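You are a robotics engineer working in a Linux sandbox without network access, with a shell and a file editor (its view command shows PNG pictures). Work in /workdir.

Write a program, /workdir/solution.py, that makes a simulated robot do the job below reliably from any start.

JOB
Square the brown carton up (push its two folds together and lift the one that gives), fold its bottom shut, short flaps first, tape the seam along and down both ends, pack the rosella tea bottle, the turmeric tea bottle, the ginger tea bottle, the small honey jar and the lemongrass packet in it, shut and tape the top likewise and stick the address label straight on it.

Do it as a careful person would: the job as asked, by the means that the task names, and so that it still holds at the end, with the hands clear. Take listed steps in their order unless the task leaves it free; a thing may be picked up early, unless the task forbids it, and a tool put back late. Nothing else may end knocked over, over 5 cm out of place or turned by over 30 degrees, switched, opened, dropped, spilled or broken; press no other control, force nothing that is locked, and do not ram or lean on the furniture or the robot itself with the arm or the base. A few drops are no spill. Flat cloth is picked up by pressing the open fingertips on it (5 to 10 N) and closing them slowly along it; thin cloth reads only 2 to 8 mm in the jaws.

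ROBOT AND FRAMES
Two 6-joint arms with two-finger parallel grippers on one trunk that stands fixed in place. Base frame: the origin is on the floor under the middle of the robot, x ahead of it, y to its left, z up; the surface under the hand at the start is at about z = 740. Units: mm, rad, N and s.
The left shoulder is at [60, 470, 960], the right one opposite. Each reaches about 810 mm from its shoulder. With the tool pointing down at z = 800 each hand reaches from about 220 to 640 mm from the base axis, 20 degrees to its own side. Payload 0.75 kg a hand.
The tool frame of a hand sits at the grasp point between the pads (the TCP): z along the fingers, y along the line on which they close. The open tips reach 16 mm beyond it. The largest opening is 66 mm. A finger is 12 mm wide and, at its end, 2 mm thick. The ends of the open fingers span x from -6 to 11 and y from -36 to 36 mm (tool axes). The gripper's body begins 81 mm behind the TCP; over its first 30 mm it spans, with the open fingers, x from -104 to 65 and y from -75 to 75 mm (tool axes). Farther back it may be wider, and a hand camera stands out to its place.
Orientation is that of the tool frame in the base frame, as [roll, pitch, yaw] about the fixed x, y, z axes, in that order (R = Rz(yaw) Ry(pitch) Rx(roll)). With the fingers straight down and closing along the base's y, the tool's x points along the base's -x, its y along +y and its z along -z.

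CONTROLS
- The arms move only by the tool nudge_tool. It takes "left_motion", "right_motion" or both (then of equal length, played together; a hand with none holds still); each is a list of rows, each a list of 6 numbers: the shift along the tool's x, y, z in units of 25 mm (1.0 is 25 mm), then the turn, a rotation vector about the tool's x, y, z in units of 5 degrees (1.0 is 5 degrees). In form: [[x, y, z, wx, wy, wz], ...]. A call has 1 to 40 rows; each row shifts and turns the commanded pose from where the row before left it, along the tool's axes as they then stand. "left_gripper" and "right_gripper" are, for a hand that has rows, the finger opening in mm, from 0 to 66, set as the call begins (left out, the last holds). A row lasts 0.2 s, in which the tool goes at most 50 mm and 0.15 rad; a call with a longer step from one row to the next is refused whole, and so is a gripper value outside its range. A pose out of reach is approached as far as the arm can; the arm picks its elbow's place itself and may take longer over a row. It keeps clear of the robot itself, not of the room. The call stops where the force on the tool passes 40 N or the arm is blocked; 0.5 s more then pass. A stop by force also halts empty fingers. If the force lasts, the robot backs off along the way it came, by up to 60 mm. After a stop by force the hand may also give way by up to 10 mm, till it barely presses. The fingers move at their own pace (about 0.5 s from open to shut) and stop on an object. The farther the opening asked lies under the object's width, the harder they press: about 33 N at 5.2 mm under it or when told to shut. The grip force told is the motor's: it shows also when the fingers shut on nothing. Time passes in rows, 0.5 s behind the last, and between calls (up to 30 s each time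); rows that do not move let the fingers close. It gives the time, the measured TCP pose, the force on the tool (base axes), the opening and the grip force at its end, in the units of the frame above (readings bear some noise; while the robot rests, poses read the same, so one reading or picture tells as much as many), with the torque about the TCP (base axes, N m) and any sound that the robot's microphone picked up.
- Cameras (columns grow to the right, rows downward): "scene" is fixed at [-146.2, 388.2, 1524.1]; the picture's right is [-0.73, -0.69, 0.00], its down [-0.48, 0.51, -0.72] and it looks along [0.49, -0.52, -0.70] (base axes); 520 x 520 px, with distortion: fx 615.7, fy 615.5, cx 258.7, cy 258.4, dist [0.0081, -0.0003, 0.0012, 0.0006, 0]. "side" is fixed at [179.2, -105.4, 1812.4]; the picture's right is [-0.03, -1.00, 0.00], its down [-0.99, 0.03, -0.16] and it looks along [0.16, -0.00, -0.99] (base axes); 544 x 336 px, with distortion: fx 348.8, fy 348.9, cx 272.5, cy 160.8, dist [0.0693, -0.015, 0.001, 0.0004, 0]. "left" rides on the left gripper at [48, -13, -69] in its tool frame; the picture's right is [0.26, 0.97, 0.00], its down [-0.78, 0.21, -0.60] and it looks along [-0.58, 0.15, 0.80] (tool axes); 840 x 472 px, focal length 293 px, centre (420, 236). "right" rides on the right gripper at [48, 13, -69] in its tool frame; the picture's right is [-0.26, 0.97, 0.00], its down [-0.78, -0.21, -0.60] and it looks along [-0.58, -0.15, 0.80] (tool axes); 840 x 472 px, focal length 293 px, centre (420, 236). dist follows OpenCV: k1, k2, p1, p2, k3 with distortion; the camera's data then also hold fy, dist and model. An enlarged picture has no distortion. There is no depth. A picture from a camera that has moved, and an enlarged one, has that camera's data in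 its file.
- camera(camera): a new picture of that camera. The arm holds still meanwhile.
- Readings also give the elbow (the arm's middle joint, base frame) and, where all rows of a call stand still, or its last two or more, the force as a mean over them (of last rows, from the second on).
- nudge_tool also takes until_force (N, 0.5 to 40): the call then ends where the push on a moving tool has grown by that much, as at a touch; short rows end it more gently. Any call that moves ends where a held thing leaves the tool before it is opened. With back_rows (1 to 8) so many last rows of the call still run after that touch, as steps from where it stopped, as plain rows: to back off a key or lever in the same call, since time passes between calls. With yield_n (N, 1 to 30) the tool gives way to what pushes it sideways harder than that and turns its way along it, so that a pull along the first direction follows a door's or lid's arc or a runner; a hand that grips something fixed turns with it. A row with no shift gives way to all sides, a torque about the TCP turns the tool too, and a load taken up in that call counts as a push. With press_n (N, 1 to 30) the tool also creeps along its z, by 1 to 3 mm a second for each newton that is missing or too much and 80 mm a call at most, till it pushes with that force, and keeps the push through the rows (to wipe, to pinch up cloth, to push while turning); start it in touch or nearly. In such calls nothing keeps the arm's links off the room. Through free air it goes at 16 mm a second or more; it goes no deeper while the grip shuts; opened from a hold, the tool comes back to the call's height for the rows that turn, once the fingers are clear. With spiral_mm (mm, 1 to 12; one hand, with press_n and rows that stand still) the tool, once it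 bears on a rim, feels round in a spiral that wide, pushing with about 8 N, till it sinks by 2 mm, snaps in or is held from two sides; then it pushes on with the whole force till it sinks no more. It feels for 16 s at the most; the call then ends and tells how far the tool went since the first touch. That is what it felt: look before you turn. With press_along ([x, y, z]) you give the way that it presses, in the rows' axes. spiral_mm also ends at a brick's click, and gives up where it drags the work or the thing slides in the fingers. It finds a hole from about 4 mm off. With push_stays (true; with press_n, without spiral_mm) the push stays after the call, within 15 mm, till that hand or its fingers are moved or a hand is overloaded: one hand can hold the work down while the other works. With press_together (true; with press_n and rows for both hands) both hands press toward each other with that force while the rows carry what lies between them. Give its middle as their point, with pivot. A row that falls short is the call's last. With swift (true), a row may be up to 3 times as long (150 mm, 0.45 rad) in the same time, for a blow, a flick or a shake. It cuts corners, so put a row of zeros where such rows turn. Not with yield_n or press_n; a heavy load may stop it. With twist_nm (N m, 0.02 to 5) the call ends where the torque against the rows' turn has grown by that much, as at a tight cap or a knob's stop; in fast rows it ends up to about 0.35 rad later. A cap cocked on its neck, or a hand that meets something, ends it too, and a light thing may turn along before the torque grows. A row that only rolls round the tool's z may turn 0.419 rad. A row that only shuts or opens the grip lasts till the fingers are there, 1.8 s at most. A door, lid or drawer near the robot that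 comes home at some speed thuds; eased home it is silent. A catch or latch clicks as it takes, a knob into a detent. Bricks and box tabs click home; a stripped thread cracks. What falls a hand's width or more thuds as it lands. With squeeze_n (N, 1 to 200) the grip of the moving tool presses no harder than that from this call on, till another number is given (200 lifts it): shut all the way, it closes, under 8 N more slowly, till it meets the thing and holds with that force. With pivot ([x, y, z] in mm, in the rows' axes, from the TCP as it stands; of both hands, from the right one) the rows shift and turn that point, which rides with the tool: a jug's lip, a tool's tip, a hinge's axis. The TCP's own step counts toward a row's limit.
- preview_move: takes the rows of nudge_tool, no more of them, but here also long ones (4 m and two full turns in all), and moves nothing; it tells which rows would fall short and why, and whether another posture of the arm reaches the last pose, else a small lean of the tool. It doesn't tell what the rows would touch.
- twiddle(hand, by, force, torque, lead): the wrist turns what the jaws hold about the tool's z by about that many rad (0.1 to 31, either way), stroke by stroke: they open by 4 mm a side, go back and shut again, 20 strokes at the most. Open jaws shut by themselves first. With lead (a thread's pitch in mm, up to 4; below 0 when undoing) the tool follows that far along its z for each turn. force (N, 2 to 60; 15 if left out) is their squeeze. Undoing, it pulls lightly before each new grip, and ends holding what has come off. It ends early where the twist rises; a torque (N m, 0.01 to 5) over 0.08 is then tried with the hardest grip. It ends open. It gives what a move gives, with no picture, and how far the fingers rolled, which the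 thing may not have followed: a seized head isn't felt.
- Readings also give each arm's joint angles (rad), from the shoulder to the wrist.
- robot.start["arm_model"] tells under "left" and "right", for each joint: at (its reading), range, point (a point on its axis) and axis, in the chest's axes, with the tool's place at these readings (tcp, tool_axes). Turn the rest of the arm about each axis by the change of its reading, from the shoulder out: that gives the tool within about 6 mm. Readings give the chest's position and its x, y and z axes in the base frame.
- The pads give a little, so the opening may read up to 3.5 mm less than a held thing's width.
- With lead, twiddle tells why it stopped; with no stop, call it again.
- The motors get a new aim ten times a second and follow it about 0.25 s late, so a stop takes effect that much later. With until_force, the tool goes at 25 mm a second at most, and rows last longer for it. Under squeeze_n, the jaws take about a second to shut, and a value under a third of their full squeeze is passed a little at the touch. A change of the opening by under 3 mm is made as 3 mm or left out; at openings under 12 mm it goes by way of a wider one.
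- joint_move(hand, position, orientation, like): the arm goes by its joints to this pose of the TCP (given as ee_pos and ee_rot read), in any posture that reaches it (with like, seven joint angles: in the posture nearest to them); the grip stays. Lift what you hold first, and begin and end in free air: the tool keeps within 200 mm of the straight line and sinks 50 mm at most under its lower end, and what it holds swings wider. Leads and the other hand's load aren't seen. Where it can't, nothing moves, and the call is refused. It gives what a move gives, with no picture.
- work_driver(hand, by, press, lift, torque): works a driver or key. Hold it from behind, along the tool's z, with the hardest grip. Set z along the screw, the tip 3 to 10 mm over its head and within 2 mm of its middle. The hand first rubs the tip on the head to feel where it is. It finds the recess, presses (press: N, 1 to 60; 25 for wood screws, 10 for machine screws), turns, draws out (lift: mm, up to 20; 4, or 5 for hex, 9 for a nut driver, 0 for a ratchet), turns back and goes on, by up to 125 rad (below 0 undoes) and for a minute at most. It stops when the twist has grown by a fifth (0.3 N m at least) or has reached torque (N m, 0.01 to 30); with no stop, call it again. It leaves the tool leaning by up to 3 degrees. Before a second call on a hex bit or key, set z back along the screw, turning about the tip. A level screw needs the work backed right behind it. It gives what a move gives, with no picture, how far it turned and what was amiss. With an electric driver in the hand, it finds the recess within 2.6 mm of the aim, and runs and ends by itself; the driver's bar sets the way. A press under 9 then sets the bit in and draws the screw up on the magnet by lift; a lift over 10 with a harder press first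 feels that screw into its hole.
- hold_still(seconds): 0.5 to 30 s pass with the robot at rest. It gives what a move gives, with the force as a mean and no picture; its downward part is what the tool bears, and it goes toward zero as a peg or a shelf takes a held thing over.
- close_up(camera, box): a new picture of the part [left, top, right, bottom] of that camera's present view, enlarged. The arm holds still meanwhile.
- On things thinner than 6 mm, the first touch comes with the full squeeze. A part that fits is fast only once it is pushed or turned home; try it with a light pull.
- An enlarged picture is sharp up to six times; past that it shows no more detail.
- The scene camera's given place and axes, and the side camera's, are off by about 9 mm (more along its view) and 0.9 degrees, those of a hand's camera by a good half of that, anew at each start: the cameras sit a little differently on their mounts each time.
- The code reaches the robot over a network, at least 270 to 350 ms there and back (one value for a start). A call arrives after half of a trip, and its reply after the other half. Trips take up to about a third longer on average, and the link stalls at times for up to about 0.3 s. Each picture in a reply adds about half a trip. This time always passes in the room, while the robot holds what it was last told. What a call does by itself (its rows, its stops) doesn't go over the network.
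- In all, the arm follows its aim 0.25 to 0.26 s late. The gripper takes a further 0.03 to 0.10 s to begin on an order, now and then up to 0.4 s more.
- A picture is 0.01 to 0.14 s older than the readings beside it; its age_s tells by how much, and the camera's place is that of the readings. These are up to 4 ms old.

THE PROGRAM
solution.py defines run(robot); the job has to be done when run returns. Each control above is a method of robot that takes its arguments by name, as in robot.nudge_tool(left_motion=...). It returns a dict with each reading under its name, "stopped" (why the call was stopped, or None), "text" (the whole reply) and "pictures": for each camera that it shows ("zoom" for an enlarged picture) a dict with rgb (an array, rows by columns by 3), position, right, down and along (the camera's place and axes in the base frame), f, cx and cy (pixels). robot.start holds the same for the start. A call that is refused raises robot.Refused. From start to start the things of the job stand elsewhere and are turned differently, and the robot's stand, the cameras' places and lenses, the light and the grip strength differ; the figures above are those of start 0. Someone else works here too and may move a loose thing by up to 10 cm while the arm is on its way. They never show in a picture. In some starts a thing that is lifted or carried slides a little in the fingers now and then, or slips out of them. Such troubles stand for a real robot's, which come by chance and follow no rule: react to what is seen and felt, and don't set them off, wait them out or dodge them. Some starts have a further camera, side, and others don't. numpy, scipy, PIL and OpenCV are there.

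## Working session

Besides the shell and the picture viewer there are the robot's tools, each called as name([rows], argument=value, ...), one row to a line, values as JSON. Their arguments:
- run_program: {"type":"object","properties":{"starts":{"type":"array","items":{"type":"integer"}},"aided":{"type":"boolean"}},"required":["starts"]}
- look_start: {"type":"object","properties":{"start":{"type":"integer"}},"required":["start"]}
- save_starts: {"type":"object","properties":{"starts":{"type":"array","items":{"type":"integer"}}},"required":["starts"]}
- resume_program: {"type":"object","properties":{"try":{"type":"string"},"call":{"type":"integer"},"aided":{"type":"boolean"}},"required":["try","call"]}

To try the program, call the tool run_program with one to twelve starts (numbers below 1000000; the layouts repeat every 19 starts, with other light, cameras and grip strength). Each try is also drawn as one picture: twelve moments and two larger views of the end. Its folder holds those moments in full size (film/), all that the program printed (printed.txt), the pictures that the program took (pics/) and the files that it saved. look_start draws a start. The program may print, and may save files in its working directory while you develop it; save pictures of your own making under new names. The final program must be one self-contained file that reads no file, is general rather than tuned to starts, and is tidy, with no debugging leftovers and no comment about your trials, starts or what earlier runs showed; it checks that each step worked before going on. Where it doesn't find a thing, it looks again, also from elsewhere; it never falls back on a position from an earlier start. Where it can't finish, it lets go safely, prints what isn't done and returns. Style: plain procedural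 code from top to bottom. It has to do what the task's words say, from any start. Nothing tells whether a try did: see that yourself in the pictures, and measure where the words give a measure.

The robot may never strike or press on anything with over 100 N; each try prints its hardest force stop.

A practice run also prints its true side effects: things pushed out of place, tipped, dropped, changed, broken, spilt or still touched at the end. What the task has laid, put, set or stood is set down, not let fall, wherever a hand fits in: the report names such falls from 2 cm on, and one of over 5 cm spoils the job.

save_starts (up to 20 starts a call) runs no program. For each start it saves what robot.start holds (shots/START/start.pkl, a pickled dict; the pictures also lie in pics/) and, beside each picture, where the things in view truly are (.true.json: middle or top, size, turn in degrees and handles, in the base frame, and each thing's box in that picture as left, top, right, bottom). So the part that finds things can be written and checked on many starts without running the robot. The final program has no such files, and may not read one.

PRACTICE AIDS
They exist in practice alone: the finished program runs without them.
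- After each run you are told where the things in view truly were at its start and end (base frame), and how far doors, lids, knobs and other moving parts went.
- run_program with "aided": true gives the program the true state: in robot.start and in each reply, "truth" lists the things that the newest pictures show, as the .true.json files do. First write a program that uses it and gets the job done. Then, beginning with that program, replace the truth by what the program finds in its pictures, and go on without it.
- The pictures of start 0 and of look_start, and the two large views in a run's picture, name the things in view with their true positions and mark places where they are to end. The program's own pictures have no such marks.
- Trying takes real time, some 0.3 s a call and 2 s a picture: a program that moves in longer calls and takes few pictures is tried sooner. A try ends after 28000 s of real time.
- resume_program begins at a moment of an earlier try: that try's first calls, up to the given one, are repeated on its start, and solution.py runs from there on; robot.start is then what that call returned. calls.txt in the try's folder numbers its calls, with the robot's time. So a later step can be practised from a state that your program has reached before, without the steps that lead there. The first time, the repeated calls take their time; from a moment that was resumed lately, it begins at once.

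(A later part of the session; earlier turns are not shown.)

```bash
cd /workdir/dev; cat s2.py
```

```text
CORNER = (-6, 0, 16)
# Opening of the tube and tilt of its lowest wall, lean of the left and the right hand (degrees), squeeze (N), share of the way made.
SQUEEZE = ((30, 4, 18, 22, 14, 0.13), (45, 6, 28, 20, 11, 0.33), (60, 6, 40, 20, 8, 0.57), (75, 6, 46, 20, 6, 0.8), (84, 4, 50, 20, 5, 1))
OVERBEND = 137
WALLS, STILTS, UPRIGHT = 131, 207, 138


def folds(opening, tilt):
    """The left and the right fold in the flat carton's frame."""
    a, c = rad(tilt), rad(opening - tilt)
    return np.array([0, 220 * math.cos(a) - 110, 220 * math.sin(a)]), np.array([0, -150 * math.cos(c) - 110, 150 * math.sin(c)])


def fold_hands(F, points, leans, turn):
    """Both hands, fingers shut, with their leading corners at two points of the carton's frame."""
    return [F @ tip_at(p, down(heading, rad(lean)), CORNER) for p, lean, heading in zip(points, leans, (rad(turn - 90), rad(90)))]


def lying_frame(F, shear):
    """The rim's frame of the opened tube that lies in the flat carton's frame F."""
    return F @ pose([-WALLS / 2, 78.5 * math.sin(rad(shear)), 78.5 * math.cos(rad(shear))], Ry(-math.pi / 2))


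def tube_balls(B, shear):
    panels = panels_of(B, shear, (0, 0, 0, 0), STILTS)
    return np.array([[*(a + (b - a) * u + (c - a) * v), 3] for a, b, c, _ in panels for u in np.linspace(0, 1, 9) for v in np.linspace(0, 1, 5)])


def flat_balls(F):
    points = grid((-140, 141), (-260, 111), 8, 20).reshape(-1, 3) + [0, 5, 0]
    return np.c_[at(F, points), np.full(len(points), 6)]


def fixtures():
    return obstacles("table", "flat", "carton", "inside", *GOODS)


def overbent_room(F, opening):
    return distance(tube_balls(lying_frame(F, opening - 90), opening - 90), fixtures())


def opened_poses(F0, F1, turn):
    """Both hands' poses from the flat carton in F0 to the opened tube in F1."""
    first = fold_hands(F0, ([0, 115, 2], [0, -270, 2]), (12, 22), turn)
    later = [fold_hands(blend(F0, F1, share), folds(opening, tilt), leans, turn) for opening, tilt, *leans, _, share in SQUEEZE]
    return list(zip([raised(T, 60) for T in first], first, *later))


def pinch_pose(B, tilt=0, back=0):
    """The left hand on the free edge of the upper long flap."""
    R = Ry(rad(tilt)) @ axes([0, -math.sin(rad(40)), -math.cos(rad(40))], Y)
    return B @ pose([76.8, 45, 65], R) @ pose([0, 0, -back])


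def tipped(B, degrees):
    """The lying tube's frame when it is tipped over its far lower edge."""
    edge = B @ pose([-78.5, 0, -STILTS])
    return edge @ pose([0, 0, 0], Ry(rad(degrees))) @ inv(edge) @ B


def standing_path(B):
    """The tube's frames from tipped up to standing at the work place, with the most room that the left arm's reach allows."""
    middle, best = pose([0, 0, -WALLS / 2]), (-1000, None)
    first, last, yaw = tipped(B, 25) @ middle, raised(G["work"], STILTS) @ middle, math.atan2(-B[0, 1], B[1, 1])
    for late in (1, 2, 4, 0.5):
        path = []
        for s in np.linspace(0, 1, 13)[1:]:
            tip = rad(25 + 65 * min(1, s * 1.2))
            C = pose(blend(first, last, s)[:3, 3], Rz(yaw + (heading_of(G["work"]) - yaw) * s ** late) @ Ry(tip - math.pi / 2))
            C[2, 3] = TABLE + 141.5 * math.sin(tip) + 78.5 * math.cos(tip) + 18
            wrist = at(pinch_pose(C @ inv(middle)), [0, 0, -HAND]) - SHOULDER["left"]
            C[:2, 3] -= unit(wrist[:2]) * max(0, np.linalg.norm(wrist[:2]) - math.sqrt(594 ** 2 - wrist[2] ** 2))
            path.append(C @ inv(middle))
        room = min(distance(np.vstack([tube_balls(C, 0) for C in path]), fixtures()), room_for("left", [pinch_pose(C) for C in path], 4, fixtures()))
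        best = max(best, (min(room, 25), path), key=lambda b: b[0])
    return best


def squaring_plan():
    """Where the flat carton is best opened, where the tube is to end, and how the left hand is turned for it."""
    solids, nearest, ends, starts = fixtures(), max(322, G["table"]["near"] + 95), [], []
    for x in nearest + np.array([0, 15, 30]):
        for y in range(-290, -209, 10):
            for turn in (0, 15, 30):
                F = pose([x, y, TABLE])
                left, right = opened_poses(F, F, turn)
                room = min(room_for("left", left[-1:], 0, solids), room_for("right", right[-1:], 0, solids),
                           overbent_room(F, OVERBEND + 3),
                           room_for("left", [pinch_pose(lying_frame(shifted(F, [0, -10, 0]), -4), 25, back) for back in (0, 50)], 36, solids) + 10)
                ends.append((min(room, 20) - turn / 15 - abs(y + 240) / 20 - (x - nearest) / 30, F, turn))
    _, F1, turn = max(ends, key=lambda e: e[0])
    for x in nearest + np.arange(-5, 80, 10):
        for y in range(-250, -69, 10):
            F = pose([x, y, TABLE])
            room = min(flat_room(F, F1, turn), 2 + min(flat_room(shifted(F, d), F1, turn) for d in ([8, -8, 0], [0, 10, 0])))
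            starts.append((min(room, 20) - abs(x - F1[0, 3]) / 20 - np.linalg.norm(F[:3, 3] - G["flat"][:3, 3]) / 40, F))
    note("plan", round(max(e[0] for e in ends), 1), round(max(s[0] for s in starts), 1), show_frame(max(starts, key=lambda s: s[0])[1]), show_frame(F1), turn)  #D
    return max(starts, key=lambda s: s[0])[1], F1, turn


def flat_room(F0, F1, turn):
    solids, (left, right) = fixtures(), opened_poses(F0, F1, turn)
    return min(distance(flat_balls(F0), solids) + 4, room_for("left", left[:4], 0, solids), room_for("right", right[:4], 0, solids))


def drag_path(F, goal):
    """Frames through which the flat carton slides to the goal; it only turns while it slides."""
    solids, best = fixtures(), (-1000, None)
    need = 280 * abs(wrapped(heading_of(goal) - heading_of(F)))
    for dx in range(-90, 91, 30):
        for dy in range(-90, 91, 30):
            via = shifted(blend(F, goal, 0.5), [dx, dy, 0])
            path = [blend(a, b, t) for a, b in ((F, via), (via, goal)) for t in (0.25, 0.5, 0.75, 1)]
            spots = np.array([at(C, [0, -130, 0]) for C in [F] + path])
            length = np.linalg.norm(np.diff(spots, axis=0), axis=1).sum()
            room = min(distance(np.vstack([flat_balls(C) for C in path[1:]]), solids), spots[:, 0].min() - G["table"]["near"] - 70)
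            best = max(best, (min(room, 15) - abs(length - need) / 25, path), key=lambda b: b[0])
    return best[1]


def busy_balls(plan):
    """Balls that cover the room which opening the carton, standing it up and working on it take."""
    F0, F1, turn = plan
    F, B = G["flat"], raised(G["work"], UPRIGHT)
    drag = [] if fit_to_open(F, plan) else drag_path(F, F0)
    left = list(opened_poses(F0 if drag else F, F1, turn)[0]) + [pivot_pose(raised(G["work"], 92), back) for back in (0, 35)]
    balls = [flat_balls(C) for C in drag] + [arm_balls("left", ik("left", T), 0) for T in left]
    balls += [tube_balls(C, 0) for C in standing_path(lying_frame(F1, 0))[1]] + [tube_balls(lying_frame(shifted(F1, [0, 10, 0]), 53), 53)]
    return np.vstack(balls + [[(*at(B, [120, y, -70]), 45) for y in range(-100, 101, 40)]])


def fit_to_open(F, plan):
    _, F1, turn = plan
    return abs(heading_of(F)) < rad(7) and -32 < F[0, 3] - F1[0, 3] < 80 and flat_room(F, F1, turn) > min(8, flat_room(*plan) - 5)


def look_for_flat():
    rest()
    G["flat"] = sought(find_flat, "flat carton", views_of(at(G["flat"], [0, -75, 0]), 300))
    audit_carton("flat")  #D


def drag(goal):
    """Slide the flat carton toward the goal under the right hand's open fingertips, which also push against its friction."""
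    F, path = G["flat"], drag_path(G["flat"], goal)
    D = tip_at([0, -130, 9], F[:3, :3].T @ down(bearing("right", at(F, [0, -130, 0]))))
    go("right", raised(F @ D, 50), 66)
    mv("right", raised(F @ D, 13), step=12)
    mv("right", F @ D, step=3)
    D = raised(D, (tool("right") - F @ D)[2, 3])
    mv("right", F @ D, push=-10 * Z, rest=3)
    for leg in (path[:4], path[4:]):
        way = (leg[-1] @ D - G["aim"]["right"])[:3, 3]
        mv("right", [C @ D for C in leg], push=4.5 * way / max(10, np.linalg.norm(way)) - 10 * Z, step=6, turn=0.03)
        st("dragged", ["right"])  #D
    rel("right", [0, 0, 0], rest=2)
    rel("right", [0, 0, 60], step=10)
    G["flat"] = goal
    look_for_flat()


def touch(hand, T):
    """Lower bit by bit onto the table, which is expected near pose T; returns the pose in which the hand lies on it."""
    mv(hand, raised(T, 20), step=15)
    mv(hand, raised(T, 11), step=3)
    free = (tool(hand) - G["aim"][hand])[2, 3]
    for height in range(9, -6, -2):
        mv(hand, raised(T, height))
        if (tool(hand) - G["aim"][hand])[2, 3] > free + 2.4:
            break
    st(f"touch {height} {tool(hand)[2, 3] - T[2, 3]:.1f}", [hand])  #D
    return raised(T, tool(hand)[2, 3] - T[2, 3])


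def open_tube(F1, turn):
    """Push the two folds together, lift the right one, and bend the tube past square so that it stays so."""
    F, R = G["flat"], G["flat"][:3, :3]
    left, right = fold_hands(F, ([0, 115, 0], [0, -270, 0]), (12, 22), turn)
    go("left", raised(left, 60), 0)
    go("right", raised(right, 60), 0)
    left, right = raised(touch("left", left), -2), raised(touch("right", right), 3)
    right = shifted(right, settle("right", shifted(right, R @ [0, 5, 0]), tolerance=0.6) + R @ [0, 22, 0])
    mv("right", right, step=3)
    for push in (9, 18):
        move(left, right, push={"left": R @ [0, -0.85 * push, -7], "right": R @ [0, push, 0]}, rest=2)
    mv("right", shifted(right, R @ [0, 3, 35]), push=R @ [0, 18, 0], step=3)
    st("lifted"); cs()  #D
    offsets = np.array([at(inv(F) @ tool(hand), CORNER) for hand in SHOULDER]) - folds(16.4, 0)
    if abs(offsets[0, 1] - offsets[1, 1] - 4) > 14:
        raise Trouble("the fingertips did not catch the carton's folds")
    for opening, tilt, *leans, push, share in SQUEEZE:
        left, right = fold_hands(blend(F, F1, share), offsets + folds(opening, tilt), leans, turn)
        squeeze = unit(at(left, CORNER) - at(right, CORNER)) * push
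        move(left, right, push={"left": -squeeze, "right": squeeze}, step=8, turn=0.04)
        st(opening); cs()  #D
    peak = next((a for a in (OVERBEND + 6, OVERBEND + 3) if overbent_room(shifted(F1, [0, 10, 0]), a) > 3), OVERBEND)
    for opening, push in ((88, [0, 4, -12]), (100, [0, 3, -12]), (115, [0, 2, -11]), (peak, [0, 0, -9]),
                          (peak - 20, [0, 0, -4]), (peak - 34, [0, 0, -1]), (peak - 45, [0, 0, 0])):
        if opening == 100 and push[1]:
            rel("left", [0, 30, 40], step=10)
            rel("left", [0, 75, 110], step=15)
        mv("right", fold_hands(F1, offsets + folds(opening, 0), (50, 20), turn)[1], push=push, step=8, rest=3 * (opening == peak))
        st(opening, ["right"]); cs()  #D
    rel("right", [0, -25, 25], step=8)
    del G["room"]["flat"]
    place_carton(B=lying_frame(shifted(F1, offsets.mean(0) * [1, 1, 0]), 2), shear=2, flaps=(0, 0, 0, 0), depth=STILTS)


def views_from_above(ends, out):
    """Pictures of the carton that the right hand takes from over its ends, and those of the fixed cameras."""
    B, views = G["carton"]["B"], []
    top = max(np.vstack(panels_of(**G["carton"]))[:, 2].max() + 45, B[2, 3] + 110)
    for side in ends:
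        heading = math.atan2(-side * B[1, 1], -side * B[0, 1])
        poses = [pose([*at(B, [0, (out - k * 4) * side, 0])[:2], top], down(heading, rad(6 - k * 2))) for k in range(12)]
        go("right", next((T for T in poses if room_for("right", [T], 66, G["room"]["board"]) > 20), poses[-1]), 66)
        views.append(picture("right"))
    return views + views_of(at(B, [0, 0, -50]), 240, ())


def look_at_carton(span, flap_span=0, out=85):
    """Measure the opened carton anew, in ever wider searches if it is not where it should be; returns the views."""
    views, believed, best = views_from_above((1, -1), out), dict(G["carton"]), (0, None)
    keep("carton", views)  #D
    for search, turn in ((span, 0), (45, 0), (60, 22), (60, -22), (100, 0)):
        place_carton(**dict(believed, B=nudged(believed["B"], [0, 0, turn])))
        score = fit_carton(views, search, flap_span)
        if score > best[0] + 0.01:
            best = score, dict(G["carton"])
            audit_carton(f"carton {score:.2f}")  #D
        if score > 0.45:
            break
    place_carton(**best[1] if best[0] > 0.36 else believed)
    if best[0] <= 0.36:
        raise Trouble("the carton is not seen in the shape that it should have")
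    return views


def square_up():
    plan = squaring_plan()
    for _ in range(10):
        make_room(busy_balls(plan))
        try:
            if not fit_to_open(G["flat"], plan):
                drag(plan[0])
                continue
            open_tube(*plan[1:])
        except Trouble as why:
            note("TROUBLE", why)  #D
            withdraw(*SHOULDER)
            look_for_flat()
            continue
        rest("right", "left")
        look_at_carton(25)
        return
    raise Trouble("the carton does not open")


def lift_tube():
    """Pinch the upper bottom flap, turn the tube upright and set it on its top flaps at the work place."""
    B, goal = G["carton"]["B"], raised(G["work"], STILTS)
    room, path = standing_path(B)
    note("standing room", round(room, 1))  #D
    rest("right")
    go("left", pinch_pose(B, 25, 50), 36)
    mv("left", pinch_pose(B, 25), step=8)
    rel("left", [0, 0, 0], grip=0, rest=5, squeeze_n=12)
    st("pinch", ["left"]); cs()  #D
    mv("left", pinch_pose(tipped(B, 6), 19), step=3)
    mv("left", [pinch_pose(tipped(B, a), 25 - a) for a in (10, 15, 20, 25)], step=8, grip=0, squeeze_n=200)
    st("tipped", ["left"]); spy()  #D
    if not 0.8 < gap("left") < 7:
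        raise Trouble("the flap is not in the jaws")
    G["load"]["left"] = (1.1, [0, 0, 110])
    mv("left", [pinch_pose(C) for C in path], step=12, turn=0.07)
    st("carried", ["left"]); spy()  #D
    place_carton(B=goal, shear=G["carton"]["shear"] - 3)
    mv("left", pinch_pose(raised(goal, 10)), step=8)
    mv("left", pinch_pose(raised(goal, -1)), step=4)


def stand_up():
    for _ in range(4):
        try:
            lift_tube()
        except Trouble as why:
            note("TROUBLE", why)  #D
        G["load"]["left"] = None
        set_grip("left", 30, squeeze_n=200)
        mv("left", G["aim"]["left"] @ pose([0, 0, -55]), step=10)
        rest("left")
        look_at_carton(25, 15)
        if G["carton"]["B"][2, 2] > 0.9:
            return
    raise Trouble("the carton does not stand up")


def pivot_pose(C, back=0):
    """The left hand's shut fingertips on the axis about which the carton is turned over."""
    return C @ tip_at([78.5 + back, 0, 10], down(rad(205), rad(52)), (2, 0, 15))
```

```bash
cd /workdir/dev; ./lg 80 9 1 | sed -n '14,26p'; ./lg 80 13 1 | tail -n +14 | cut -c1-170 | head -70;  ./lg 80 6 -g "took|transfer"
```

```text
set -1.5 #96 t=235 |l [337 210 844] e=[2 0 2] F=[2 0 12] g=28.1
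 GOODS OFF turmeric [343. 212. 795.] tilt 0 off 8
transfer jar (376,-42,-0) -> (365,75,45) lift 30 lean 12
 looks 0.85 [([1.8, -1.6], 0.79)]
last look jar [1.8 -1.6 0.]
took jar #110 t=261 |l [377 -42 796] e=[0 1 -1] F=[-2 3 3] g=48.1
held jar [-2.4 -3.8 0.5] 0.65
 held off: before [-1.4 2.5 -0.1] after [-1.4 2.5 -0.1] tilt 1 0.4 0.4
set 12 #117 t=270 |l [363 77 805] e=[-1 2 -3] F=[1 0 0] g=48.1
set -1.5 #118 t=272 |l [364 77 796] e=[0 1 2] F=[-2 3 8] g=48.1
 GOODS OFF turmeric [343. 212. 795.] tilt 0 off 8 small [362. 77. 772.] tilt 0 off 3
transfer bottle 3 (508,-69,-0) -> (530,255,45) lift 90 lean 36
 looks 0.56 [([25.1, -50.5], 0.36), ([0.0, 0.2], 0.69)]
 looks 0.81 [([-0.8, 0.8], 0.78)]
last look jar [-0.8 0.8 0.]
took jar #107 t=249 |l [422 -47 795] e=[-2 1 -2] F=[-7 8 3] g=48.4
held jar [-0.3 -1.7 1.5] 0.67
 held off: before [1.4 1.2 -1.1] after [1.4 1.2 -1.1] tilt 0 0.3 0.3
set 122 #115 t=263 |l [547 227 916] e=[-2 2 -1] F=[1 0 2] g=48.4
set 116 #116 t=264 |l [547 227 910] e=[-1 2 -1] F=[0 -1 2] g=48.4
set 45 #117 t=266 |l [548 227 838] e=[-1 1 -2] F=[0 0 2] g=48.4
set 12 #118 t=268 |l [547 227 806] e=[-2 2 -1] F=[1 0 1] g=48.4
set -1.5 #119 t=270 |l [548 227 796] e=[-1 1 2] F=[-2 0 7] g=48.4
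 GOODS OFF turmeric [443. 102. 795.] tilt 0 off 4 small [549. 226. 772.] tilt 0 off 4
bottle [0.84, 0.84, 0.76, 0.37, 0.3]
jar [0.68, 0.47, 0.15]
packet [0.31, 0.29, 0.22]
bottle [0.84, 0.84, 0.76, 0.37, 0.3]
jar [0.68, 0.47, 0.18]
packet [0.31, 0.29, 0.22]
bottle [0.88, 0.87, 0.82, 0.26, 0.24]
jar [0.66, 0.47, 0.13]
packet [0.45, 0.32, 0.31]
 GOODS OFF small [549. 226. 772.] tilt 0 off 3
dragged #142 t=306 |r [482 -316 770] e=[1 -7 0] F=[-8 -10 20] g=65.3
dragged #143 t=310 |r [378 -308 770] e=[0 -1 0] F=[10 2 7] g=65.5
flat [0.81, 0.41, 0.81] (421,-200,-24)
 flat off [-0.6 -1.9] 0.1
dragged #155 t=330 |r [431 -310 770] e=[-3 4 0] F=[-12 -1 17] g=66.0
dragged #156 t=333 |r [378 -307 770] e=[1 0 0] F=[10 2 7] g=65.5
flat [0.82, 0.81, 0.41] (404,-190,-15)
 flat off [-1.1 -1.7] -0.0
dragged #168 t=351 |r [404 -282 770] e=[-1 0 0] F=[-9 -7 21] g=65.8
dragged #169 t=354 |r [378 -309 770] e=[0 -2 0] F=[9 5 6] g=66.0
flat [0.82, 0.39, 0.82] (406,-187,-15)
 flat off [-1.4 -1.4] 0.3
dragged #181 t=372 |r [406 -280 770] e=[-1 0 0] F=[-10 -8 20] g=65.8
dragged #182 t=375 |r [379 -308 770] e=[1 -1 0] F=[8 6 7] g=66.0
flat [0.81, 0.41, 0.81] (402,-188,-14)
 flat off [-1.6 -1.8] 0.1
dragged #194 t=393 |r [377 -341 770] e=[2 0 0] F=[5 6 7] g=66.0
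dragged #195 t=396 |r [379 -312 770] e=[1 -4 0] F=[-6 -10 19] g=65.3
flat [0.81, 0.81, 0.39] (402,-191,-15)
 flat off [-1.8 -1.5] -0.1
dragged #207 t=414 |r [403 -283 770] e=[-2 -1 0] F=[-10 -7 20] g=65.8
dragged #208 t=417 |r [380 -308 770] e=[2 -1 0] F=[8 6 7] g=66.0
flat [0.81, 0.4, 0.35] (402,-185,-12)
 flat off [-1.1 -1.6] -0.2
dragged #220 t=435 |r [381 -286 770] e=[2 -6 0] F=[-4 -10 20] g=65.0
dragged #221 t=437 |r [380 -311 770] e=[2 -3 0] F=[5 6 4] g=66.0
flat [0.81, 0.41, 0.81] (390,-187,-8)
 flat off [-1.5 -2.3] 0.4
dragged #233 t=456 |r [378 -284 770] e=[1 -3 0] F=[-4 -9 19] g=65.0
dragged #234 t=458 |r [380 -308 770] e=[2 0 0] F=[4 7 6] g=66.0
flat [0.81, 0.39, 0.81] (390,-183,-7)
 flat off [-0.7 -2.] -0.5
dragged #246 t=477 |r [380 -280 770] e=[2 -1 0] F=[-3 -7 18] g=65.3
dragged #247 t=479 |r [380 -309 770] e=[2 -2 0] F=[5 6 6] g=66.0
flat [0.81, 0.41, 0.81] (398,-187,-13)
 flat off [0.2 -1.4] -0.4
dragged #259 t=498 |r [377 -344 770] e=[2 -4 0] F=[6 5 6] g=66.0
dragged #260 t=500 |r [379 -310 770] e=[1 -3 0] F=[-4 -9 19] g=65.3
flat [0.81, 0.4, 0.81] (395,-189,-11)
 flat off [-0.8 -1.8] 0.2
FAILED the carton does not open None
CRASH ['raise Trouble("the carton does not open")', '<run_path>.Trouble: the carton does not open'] None
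END 267 506
## 080_start6
transfer jar (355,-22,-0) -> (260,75,-0) lift 30 lean 0
took jar #84 t=210 |l [355 -20 795] e=[0 2 -2] F=[-8 11 3] g=48.0
transfer bottle 3 (503,-24,-0) -> (500,225,-0) lift 135 lean 36
took bottle 3 #106 t=245 |l [504 -23 845] e=[1 0 1] F=[-3 5 4] g=29.2
transfer jar (262,74,-0) -> (260,95,-0) lift 30 lean 0
took jar #636 t=1262 |l [262 73 797] e=[0 -1 0] F=[2 -4 8] g=48.8
took jar #677 t=1321 |r [261 93 796] e=[-1 0 -2] F=[-1 0 3] g=48.8
```

```bash
cd /workdir/dev; for r in 79 80; do for d in /workdir/runs/0${r}_start*; do s=${d##*start}; echo -n "$r/$s: "; grep -E "^flat \[|^plan" $d/log.txt | sed -E 's/^flat \[[^]]*\] //; s/^plan [^(]*(\([^)]*\)).*/GOAL\1/' | tr '\n' ' '; echo; done; done; ./lg 80 9 1 | sed -n '24,60p' | grep -E "looks|last look|TROUB"
```

```text
79/0: (364,-169,1) GOAL(337,-140,-0) (341,-142,0) 
79/1: (511,-151,0) GOAL(365,-150,-0) (382,-153,-2) 
79/12: (364,-114,12) GOAL(337,-110,-0) (340,-109,3) 
79/13: (532,-250,-31) GOAL(375,-180,-0) (427,-207,-24) (413,-197,-18) (398,-190,-8) (397,-189,-9) (396,-188,-8) (396,-187,-8) (397,-187,-8) 
79/14: (368,-77,0) GOAL(327,-70,-0) (339,-73,-1) 
79/16: (379,-233,3) GOAL(337,-200,-0) (339,-205,1) 
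79/17: (338,-265,6) GOAL(337,-200,-0) (340,-263,6) (343,-262,6) (340,-205,1) 
79/2: (414,-228,0) GOAL(337,-200,-0) (358,-204,-4) (352,-203,-4) (350,-203,-5) (350,-202,-4) 
79/4: (302,-239,11) (302,-239,11) (302,-239,11) (302,-239,11) (302,-239,11) 
79/5: (297,-239,-3) GOAL(327,-210,-0) (298,-240,-3) (299,-239,-2) (301,-238,-2) (302,-238,-1) (304,-237,-1) (307,-236,-1) (308,-236,-1) 
79/7: (438,-135,37) GOAL(360,-100,-0) (357,-102,8) (355,-101,7) 
79/8: (398,-202,7) GOAL(337,-200,-0) (339,-200,2) 
80/1: (511,-151,0) GOAL(365,-150,-0) (383,-152,-6) 
80/10: (462,-225,33) GOAL(370,-180,-0) (357,-188,12) (361,-179,6) (604,257,-5) (604,257,-5) (435,-153,-9) (548,218,2) (408,-135,2) 
80/11: (465,-244,-18) GOAL(337,-200,-0) (338,-201,-1) 
80/12: (365,-114,12) GOAL(337,-110,-0) (325,-108,6) (334,-110,1) 
80/13: (532,-251,-32) GOAL(375,-180,-0) (421,-200,-24) (404,-190,-15) (406,-187,-15) (402,-188,-14) (402,-191,-15) (402,-185,-12) (390,-187,-8) (390,-183,-7) (398,-187,-13) (395,-189,-11) 
80/15: (333,-159,18) GOAL(337,-100,-0) (328,-100,4) (335,-100,1) (362,-295,-3) (335,-278,7) (335,-278,7) (335,-278,7) (335,-278,7) 
80/18: (489,-263,18) GOAL(337,-200,-0) (327,-203,5) (334,-201,1) 
80/4: (302,-239,11) GOAL(337,-200,-0) 
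80/5: (297,-240,-3) GOAL(327,-210,-0) 
80/6: (367,-173,0) GOAL(337,-140,-0) (345,-144,-2) 
80/7: (438,-135,37) GOAL(360,-100,-0) (341,-105,13) (352,-100,4) 
80/9: (359,-206,-6) GOAL(337,-200,-0) 
 looks 0.56 [([25.1, -50.5], 0.36), ([0.0, 0.2], 0.69)]
TROUBLE the bottle is not where it was
 looks 0.55 [([39.2, 5.3], 0.42), ([1.6, -0.1], 0.69)]
TROUBLE the bottle is not where it was
 looks 0.52 [([24.1, -49.6], 0.34), ([0.4, 0.3], 0.69)]
TROUBLE the bottle is not where it was
 looks 0.51 [([41.7, 4.2], 0.44), ([1.4, 0.7], 0.7)]
TROUBLE the bottle is not where it was
 looks 0.5 [([43.4, 2.6], 0.47), ([0.9, 0.2], 0.7)]
TROUBLE the bottle is not where it was
 looks 0.56 [([41.9, 4.9], 0.46), ([1.6, -0.1], 0.7)]
TROUBLE the bottle is not where it was
```

```bash
cd /workdir/dev; cat see.py find.py; grep -h "^flat \[" /workdir/runs/080_start1[05]/log.txt; grep -h "^flat \[" /workdir/runs/0{79,80}_start*/log.txt | sed -E 's/flat \[([0-9.]*).*/\1/' | sort | uniq -c | tr '\n' ' '
```

```text
def tint(view):
    """Log brightness and two log colour ratios of each pixel, less those of the table's wood."""
    c = np.log(view["rgb"].astype(np.float32) + 4)
    return np.dstack([c[..., 1], c[..., 1] - c[..., 0], c[..., 2] - c[..., 1]]) - G["wood"].get(view["camera"], 0)


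def sampled(view, image, points):
    """The image's values at a 2-D array of points; NaN outside of it."""
    uv = project(view, points).astype(np.float32)
    return cv2.remap(image, uv[..., 0], uv[..., 1], cv2.INTER_LINEAR, borderValue=(math.nan,) * 3)


def grid(xs, ys, z, mm):
    x, y = np.meshgrid(np.arange(*xs, mm), np.arange(*ys, mm), indexing="ij")
    return np.dstack([x, y, np.full(x.shape, float(z))])


def learn_wood(views):
    points, found = grid((280, 700), (-500, 330), TABLE, 10), {}
    for view in views:
        c = sampled(view, tint(view), points)
        found.setdefault(view["camera"], []).append(c[c[..., 0] > 4.3])
    G["wood"] = {camera: np.median(np.vstack(c), 0) for camera, c in found.items()}


def ramp(value, none, full):
    return np.clip((value - none) / (full - none), 0, 1)


COLOURS = {
    "wood": lambda l, a, b: ramp(np.hypot(a + 0.02, b), 0.16, 0.08) * ramp(l, -0.8, -0.6),
    "shade": lambda l, a, b: ramp(l, 0.1, -0.7),
    "white": lambda l, a, b: ramp(l, -0.1, 0.15) * ramp(b, 0.12, 0.22) * ramp(a, 0.36, 0.28),
    "gold": lambda l, a, b: ramp(b, -0.15, -0.4) * ramp(a, -0.4, -0.25) * ramp(a, 0.25, 0.15),
    "green": lambda l, a, b: ramp(a - 0.5 * np.maximum(b, 0), 0.1, 0.25) * ramp(b, 0.4, 0.3),
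    "blue": lambda l, a, b: ramp(b, 0.42, 0.55) * ramp(a, 0.25, 0.35),
}


def is_robot(c):
    return (c[..., 0] < -0.55) & (np.hypot(c[..., 1] - 0.15, c[..., 2] - 0.35) < 0.25)


def chart(views, colour, points):
    """How much the points of a level plane show that colour, over all views in which no arm hides them."""
    total, weights = 0, 1e-4
    for view in views:
        c = sampled(view, tint(view), points)
        ray = view["T"][:3, 3] - points
        weight = np.isfinite(c[..., 0]) * np.where(is_robot(c), 0.1, 1) * ray[..., 2] ** 2 / (ray ** 2).sum(-1)
        total, weights = total + weight * COLOURS[colour](*np.nan_to_num(c).transpose(2, 0, 1)), weights + weight
    return (total / weights).astype(np.float32)


def beyond(u, v, centre, half, radius=0):
    """How far points lie outside of a rectangle with rounded corners; below 0 inside."""
    du, dv = np.abs(u - centre[0]) - half[0], np.abs(v - centre[1]) - half[1]
    return np.hypot(np.maximum(du, 0), np.maximum(dv, 0)) + np.minimum(np.maximum(du, dv), 0) - radius


def places(values, points, shapes, yaws=(0,), number=1, allowed=True):
    """The best places (score, frame) for shapes that are high in a chart and low round it."""
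    mm = points[1, 0, 0] - points[0, 0, 0]
    n = int(max(math.hypot(*np.abs(c) + h) + r + 12 for c, h, r in shapes) / mm)
    x, y = np.mgrid[-n:n + 1, -n:n + 1] * mm
    scores = []
    for yaw in yaws:
        u, v = x * math.cos(yaw) + y * math.sin(yaw), y * math.cos(yaw) - x * math.sin(yaw)
        kernel = 0
        for shape in shapes:
            d = beyond(u, v, *shape)
            inner, outer = (d < 0) & (d > -25), (d > 2) & (d < 12)
            kernel = kernel + (inner / inner.sum() - outer / outer.sum()) / len(shapes)
        scores.append(cv2.filter2D(values, -1, kernel, borderType=cv2.BORDER_REPLICATE))
    score, turn, found = np.max(scores, 0) * allowed, np.argmax(scores, 0), []
    for _ in range(number):
        i = np.unravel_index(score.argmax(), score.shape)
        found.append((float(score[i]), pose([*points[i][:2], TABLE], Rz(yaws[turn[i]]))))
        score[np.linalg.norm(points - points[i], axis=-1) < 32] = 0
    return found


def block(xs, ys, zs):
    return np.array([[x, y, z] for x in xs for y in ys for z in zs], float)


def drum(centre, radius, zs):
    a = np.arange(24) * math.pi / 12
    return np.vstack([np.c_[centre[0] + radius * np.cos(a), centre[1] + radius * np.sin(a), np.full(24, z)] for z in zs])


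def nudged(T, x):
    """The frame shifted on the table and turned about the upright (degrees)."""
    return pose(T[:3, 3] + [x[0], x[1], 0], Rz(rad(x[2]) if len(x) > 2 else 0) @ T[:3, :3])


def hidden(eye, points, panels):
    """Which points lie behind one of the panels (rectangles given by their corners)."""
    out = np.zeros(len(points), bool)
    for a, b, c, _ in panels:
        normal = unit(np.cross(b - a, c - a))
        t = ((a - eye) @ normal) / ((points - eye) @ normal + 1e-9)
        hit = eye + t[:, None] * (points - eye) - a
        u, v = hit @ (b - a) / ((b - a) @ (b - a)), hit @ (c - a) / ((c - a) @ (c - a))
        out |= (t > 0) & ((1 - t) * np.linalg.norm(points - eye, axis=1) > 8) & (np.abs(u - 0.5) < 0.52) & (np.abs(v - 0.5) < 0.52)
    return out


def profiles(view, image, model, x, reach, panels):
    """Edge strength across the outlines of a model's convex parts, and how its numbers shift them (mm)."""
    eye, first, spots = view["T"][:3, 3], 0, []
    for part in model(x):
        d = (part - eye) @ axes(part.mean(0) - eye, (1, 0.1, 0.01))
        hull = cv2.convexHull((d[:, :2] / np.maximum(d[:, 2:], 1)).astype(np.float32), returnPoints=False)[:, 0]
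        for a, b in zip(hull, np.roll(hull, -1)):
            n = math.ceil(np.linalg.norm(part[a] - part[b]) / 8)
            spots += [(first + a, first + b, (k + 0.5) / n) for k in range(n)]
        first += len(part)
    a, b, t = np.array(spots).T
    ends = [(c[a.astype(int)], c[b.astype(int)]) for c in (np.vstack(model(x + d)) for d in [0, *np.eye(len(x)) * 0.1])]
    P, *moved = [A + (B - A) * t[:, None] for A, B in ends]
    along = ends[0][1] - ends[0][0]
    along /= np.linalg.norm(along, axis=1, keepdims=True)
    across = np.cross(along, P - eye)
    across /= np.linalg.norm(across, axis=1, keepdims=True)
    lines = P[:, None] + across[:, None] * np.arange(-reach - 2, reach + 2.1, 0.5)[:, None]
    c = np.mean([sampled(view, image, lines + along[:, None] * s) for s in np.linspace(-3, 3, 7)], 0)
    c = cv2.GaussianBlur(c, (5, 1), 1)
    strength = np.linalg.norm(c[:, 6:-2] - c[:, 2:-6], axis=-1)
    seen = np.isfinite(strength[:, 2 * reach]) & ~hidden(eye, P, panels)
    shifts = np.array([((M - P) * across).sum(1) / 0.1 for M in moved]).T
    return np.nan_to_num(strength / (strength + 0.12))[seen], shifts[seen]


def fit(views, model, spans, panels=None, dark=False):
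    """The numbers, within their spans, that lay a model's outlines on the views' edges, and how well (0 to 1)."""
    x, spans, score = np.zeros(len(spans)), np.array(spans, float), 0
    steps = np.stack(np.meshgrid(*[np.linspace(-1, 1, (41, 21, 13, 7, 5)[len(x) - 1])] * len(x)), -1).reshape(-1, len(x))
    images = [tint(view) for view in views]
    for image in [] if dark else images:
        robot = cv2.erode(is_robot(image).astype(np.uint8), np.ones((5, 5), np.uint8))
        image[cv2.dilate(robot, np.ones((11, 11), np.uint8)) > 0] = math.nan
    for share in (1, 0.4, 0.15, 0.06):
        reach = int(4 + 2.5 * share * spans.max())
        found = [profiles(view, image, model, x, reach, panels(x) if panels else []) for view, image in zip(views, images)]
        strength, shifts = np.vstack([f[0] for f in found]), np.vstack([f[1] for f in found])
        if len(strength) < 10:
            return x, 0
        blur = max(0.3, share * np.abs(shifts * spans).mean(0).max() * (steps[1] - steps[0]).max())
        index = np.clip(np.rint(2 * (shifts @ (steps * spans * share).T + reach)).astype(int), 0, 4 * reach)
        scores = np.take_along_axis(cv2.GaussianBlur(strength, (6 * int(blur) + 3, 1), blur), index, 1).mean(0)
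        x, score = x + steps[scores.argmax()] * spans * share, scores.max()
    return x, score


def sharpest(views, point, number=20):
    """The views that show a point largest."""
    sizes = [view["K"][0, 0] / at(inv(view["T"]), point)[2] for view in views]
    shown = [np.all(np.abs(project(view, point)[::-1] / view["size"] - 0.5) < 0.48) for view in views]
    return [views[i] for i in np.argsort(sizes)[::-1] if shown[i] and sizes[i] > 0][:number]


def refined(views, T, parts, spans, **options):
    views = sharpest(views, at(T, np.vstack(parts).mean(0)))
    if not views:
        return T, 0
    x, score = fit(views, lambda x: [at(nudged(T, x), part) for part in parts], spans, **options)
    return nudged(T, x), score


GOODS = {
    "jar": {"colour": "gold", "half": (0, 0), "radius": 25, "height": 64, "width": 48,
            "top": drum((0, 0), 23, (53, 63)), "body": [drum((0, 0), 25, (1, 46))]},
    "packet": {"colour": "green", "half": (40, 22.5), "radius": 0, "height": 60, "width": 45,
               "top": block((-40, 40), (-22.5, 22.5), (0, 60)), "body": []},
    "bottle": {"colour": "white", "half": (0, 0), "radius": 20, "height": 111, "width": 30,
               "top": drum((0, 0), 15.2, (95, 110.5)), "body": [drum((0, 0), 19.5, (1, 78))]},
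}
SLOTS = [block(xs, (-41.2, -36.8), (11.5,)) for xs in ((67, 139), (-139, -67))]
GUN = [drum((36, 8.5), 54, (-23, 24.5)), drum((36, 8.5), 36, (26, 26.5)), drum((141.5, -50.5), 12, (-26, 26)), block((-153, -24), (-28, -6), (-14, 14))]
LABEL = block((-57, 57), (-38, 38), (0,))
PLATFORM = np.array([[50, -800, 833], [170, -800, 833], [50, 500, 833], [170, 500, 833]])
WHOLE = ((150, 800), (-780, 480))


def heading_of(T):
    return math.atan2(T[1, 0], T[0, 0])


def wrapped(angle, period=2 * math.pi):
    return (angle + period / 2) % period - period / 2


def find_table(views):
    """The table's near and left edges and the foot of the board behind it."""
    points = grid(*WHOLE, TABLE, 5)
    wood = cv2.medianBlur((chart(views, "wood", points) > 0.4).astype(np.uint8), 7) > 0
    xs, ys = points[:, 0, 0], points[0, :, 1]
    near = np.median(xs[wood[:, (ys > -450) & (ys < 300)].argmax(0)])
    left = np.median(ys[::-1][wood[(xs > near) & (xs < 650), ::-1].argmax(1)])
    behind = ~wood[xs > 520][:, (ys > -330) & (ys < -110)]
    behind[-1] = True
    far = np.percentile(xs[xs > 520][behind.argmax(0)], 30)
    G["table"] = {"near": near, "left": left, "far": far}
    furnish(near, far)


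def on_table(points, margin=0):
    x, y, edge = points[..., 0], points[..., 1], G["table"]
    return (x > edge["near"] + margin) & (y < edge["left"] - margin) & ((x < edge["far"] - margin) | (y > 120))


def find_flat(views):
    """The flat carton's frame: under the middle of its lowest wall, x away from the robot, y toward the left fold."""
    points = grid(*WHOLE, TABLE + 10, 2.5)
    shade = chart(views, "shade", points)
    shade[~on_table(points, 5)] = np.median(shade)
    shapes, found = [((0, -75), (140, 185), 0), ((103, -40), (36, 2), 1), ((-103, -40), (36, 2), 1)], []
    for _, rough in places(np.minimum(shade, 0.45), points, shapes[:1], np.radians(np.arange(-70, 71, 2)), 3):
        near = np.linalg.norm(points - rough[:3, 3], axis=-1) < 30
        _, F = places(shade, points, shapes, heading_of(rough) + np.radians(np.arange(-5, 5.1)), allowed=near)[0]
        found.append(refined(views, F, SLOTS, (15, 8, 4), panels=lambda x: [PLATFORM]))
    F, edges = max(found, key=lambda f: f[1])
    note("flat", [round(f[1], 2) for f in found], show_frame(F))  #D
    if edges < 0.57:
        return None
    G["room"]["flat"] = [solid(F, (-141, 141), (-260, 110), (0, 12))]
    return F


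def find_gun(views):
    """The lying gun's frame: at its middle, x from the handle to the nose."""
    points = grid(WHOLE[0], (-800, -150), TABLE + 50, 2.5)
    shapes = [((36, 8.5), (0, 0), 36), ((-88, -17), (64, 11), 0)]
    score, K = places(chart(views, "blue", points), points, shapes, np.radians(np.arange(0, 360, 2)))[0]
    K, edges = refined(views, shifted(K, [0, 0, 29]), GUN, (5, 5, 4), dark=True)
    note("gun", round(score, 2), round(edges, 2), show_frame(K))  #D
    if score < 0.45:
        return None
    G["room"]["gun"] = [solid(K, (36, 36), (8.5, 8.5), (-29, 0), 40), solid(K, (-6, 78), (-34, 51), (-29, 29)), solid(K, (-18, 90), (-8, 25), (-29, 29)),
                        solid(K, (20, 52), (-46, 63), (-29, 29)), solid(K, (60, 154), (-63, -15), (-29, 29)), solid(K, (-153, 0), (-29, -5), (-29, 16))]
    return K


def find_label(views):
    """The frame of the label on its feeder: at its middle, x from its free end into the feeder."""
    points = grid(WHOLE[0], (-250, 480), TABLE + 75, 2.5)
    white = chart(views, "white", points) * on_table(points)
    score, L = places(white, points, [((0, 0), (57, 38), 0)], np.radians(np.arange(-80, 81, 2)))[0]
    L, edges = refined(views, shifted(L, [0, 0, 75]), [LABEL], (5, 5, 3), dark=True)
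    note("label", round(score, 2), round(edges, 2), show_frame(L))  #D
    if score < 0.5:
        return None
    G["room"]["feeder"] = [solid(L, (-33, 85), (-60, 60), (-75, 0))]
    G["room"]["label"] = [solid(L, (-53, 0), (-35, 35), (-2, 0))]
    return L


def spots_of(views, kind, xs, ys, number, floor=TABLE):
    """The likeliest places (score, frame) of a kind of goods, by the colour of its top."""
    good = GOODS[kind]
    points = grid(xs, ys, floor + good["height"] - 5, 2)
    values = chart(views, good["colour"], points)
    if kind == "packet":
        return places(values, points, [((0, 0), good["half"], 0)], np.radians(np.arange(0, 180, 5)), number)
    return places(values, points, [((0, 0), (0, 0), good["top"][0, 0])], number=number)


def pinned(views, kind, T, span=4):
    """A good's frame refined by the outline of its top, and how well that agrees with the views."""
    return refined(views, T, [GOODS[kind]["top"]], (span + 5, span + 5, 7) if kind == "packet" else (span, span))


def stand_good(name, T):
    good = GOODS[name.split()[0]]
    (a, b), r = good["half"], good["radius"]
    G["goods"][name] = T
    G["room"][name] = [solid(T, (-a, a), (-b, b), (0, good["height"] - 0.65 * r), r)]


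def find_goods(views):
    """The frames of the goods that are still to be packed, if all of them are seen."""
    taken, complete = [], True
    for kind in ("bottle", "jar", "packet"):
        names = [name for name in G["goods"] if name.startswith(kind)]
        spots = spots_of(views, kind, (G["table"]["near"] - 20, 720), (-330, G["table"]["left"] + 20), 8) if names else []
        note(kind, [round(s, 2) for s, T in spots[:len(names) + 2]])  #D
        for name in names:
            fair = [T for score, T in spots if score > 0.42 and on_table(T[:3, 3]) and all(np.linalg.norm(T[:3, 3] - p) > 34 for p in taken)
                    and distance(np.array([[*T[:2, 3], TABLE + 30, 0]]), G["room"].get("gun", []) + G["room"].get("feeder", []) + G["room"].get("inside", [])) > 8]
            complete = complete and bool(fair)
            if fair:
                taken.append(fair[0][:3, 3])
                stand_good(name, pinned(views, kind, fair[0])[0])
    return G["goods"] if complete else None


def panels_of(B, shear, flaps, depth):
    """The four walls and four upper flaps (+x, -x, +y, -y; degrees inward) of the carton whose rim has the frame B."""
    walls, leaves = [], []
    for ends, angle, drop in zip((((1, -1), (1, 1)), ((-1, 1), (-1, -1)), ((1, 1), (-1, 1)), ((-1, -1), (1, -1))), np.radians(flaps), (0, 0, 3.5, 3.5)):
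        a, b = (np.array([78.5 * sx * math.cos(rad(shear)), 113.5 * sy + 78.5 * sx * math.sin(rad(shear)), -drop]) for sx, sy in ends)
        walls.append(at(B, [a, b, a - Z * (depth - drop), b - Z * (depth - drop)]))
        along = unit(b - a)
        inward = np.cross(Z, along)
        lift = (inward * (1 - math.cos(angle)) + Z * math.sin(angle)) * 1.75
        a, b, leaf = a + 4 * along + lift, b - 4 * along + lift, 75 * (Z * math.cos(angle) + inward * math.sin(angle))
        leaves.append(at(B, [a, b, a + leaf, b + leaf]))
    return walls + leaves


def place_carton(**state):
    carton = G.setdefault("carton", {})
    carton.update(state)
    G["room"]["carton"] = []
    for a, b, c, _ in panels_of(**carton):
        frame = pose(a, axes(np.cross(b - a, c - a), b - a))
        G["room"]["carton"].append(solid(frame, (0, np.linalg.norm(b - a)), (0, np.linalg.norm(c - a)), (0, 0), 2))
    G["room"]["inside"] = [solid(carton["B"], (-78, 78), (-113, 113), (-carton["depth"], -60))]


def fit_carton(views, span, flap_span):
    """Refine the carton's place, shear and flaps; returns how well its edges agree with the views."""
    B, shear, flaps, depth = (G["carton"][key] for key in ("B", "shear", "flaps", "depth"))
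    flaps = np.array(flaps, float)

    def body(x):
        return panels_of(nudged(B, x), shear + x[3], flaps, depth)

    x, score = fit(views, lambda x: body(x)[:8 if flap_span == 0 else 4], (span, span, span / 2.5, 4), body)
    B, shear = nudged(B, x), shear + x[3]
    for i in range(4 if flap_span else 0):
        def leaves(x):
            return panels_of(B, shear, flaps + np.eye(4)[i] * x[0], depth)

        turn, edges = fit(views, lambda x: [leaves(x)[4 + i]], (flap_span,), leaves)
        flaps[i] += turn[0] if edges > 0.35 else 0
    x, score = fit(views, body, (4, 4, 2, 2), body)
    place_carton(B=nudged(B, x), shear=shear + x[3], flaps=flaps)
    return score
flat [np.float32(0.81), np.float32(0.26), np.float32(0.81)] (462,-225,33)
flat [np.float32(0.71), np.float32(0.42), np.float32(0.43)] (357,-188,12)
flat [np.float32(0.7), np.float32(0.41), np.float32(0.41)] (361,-179,6)
flat [np.float32(0.2), np.float32(0.19), np.float32(0.39)] (604,257,-5)
flat [np.float32(0.19), np.float32(0.18), np.float32(0.39)] (604,257,-5)
flat [np.float32(0.2), np.float32(0.18), np.float32(0.23)] (435,-153,-9)
flat [np.float32(0.19), np.float32(0.23), np.float32(0.35)] (548,218,2)
flat [np.float32(0.19), np.float32(0.23), np.float32(0.22)] (408,-135,2)
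flat [np.float32(0.86), np.float32(0.86), np.float32(0.21)] (333,-159,18)
flat [np.float32(0.82), np.float32(0.82), np.float32(0.32)] (328,-100,4)
flat [np.float32(0.82), np.float32(0.82), np.float32(0.32)] (335,-100,1)
flat [np.float32(0.25), np.float32(0.36), np.float32(0.33)] (362,-295,-3)
flat [np.float32(0.24), np.float32(0.31), np.float32(0.32)] (335,-278,7)
flat [np.float32(0.23), np.float32(0.07), np.float32(0.32)] (335,-278,7)
flat [np.float32(0.23), np.float32(0.07), np.float32(0.32)] (335,-278,7)
flat [np.float32(0.23), np.float32(0.32), np.float32(0.07)] (335,-278,7)
     90  
```

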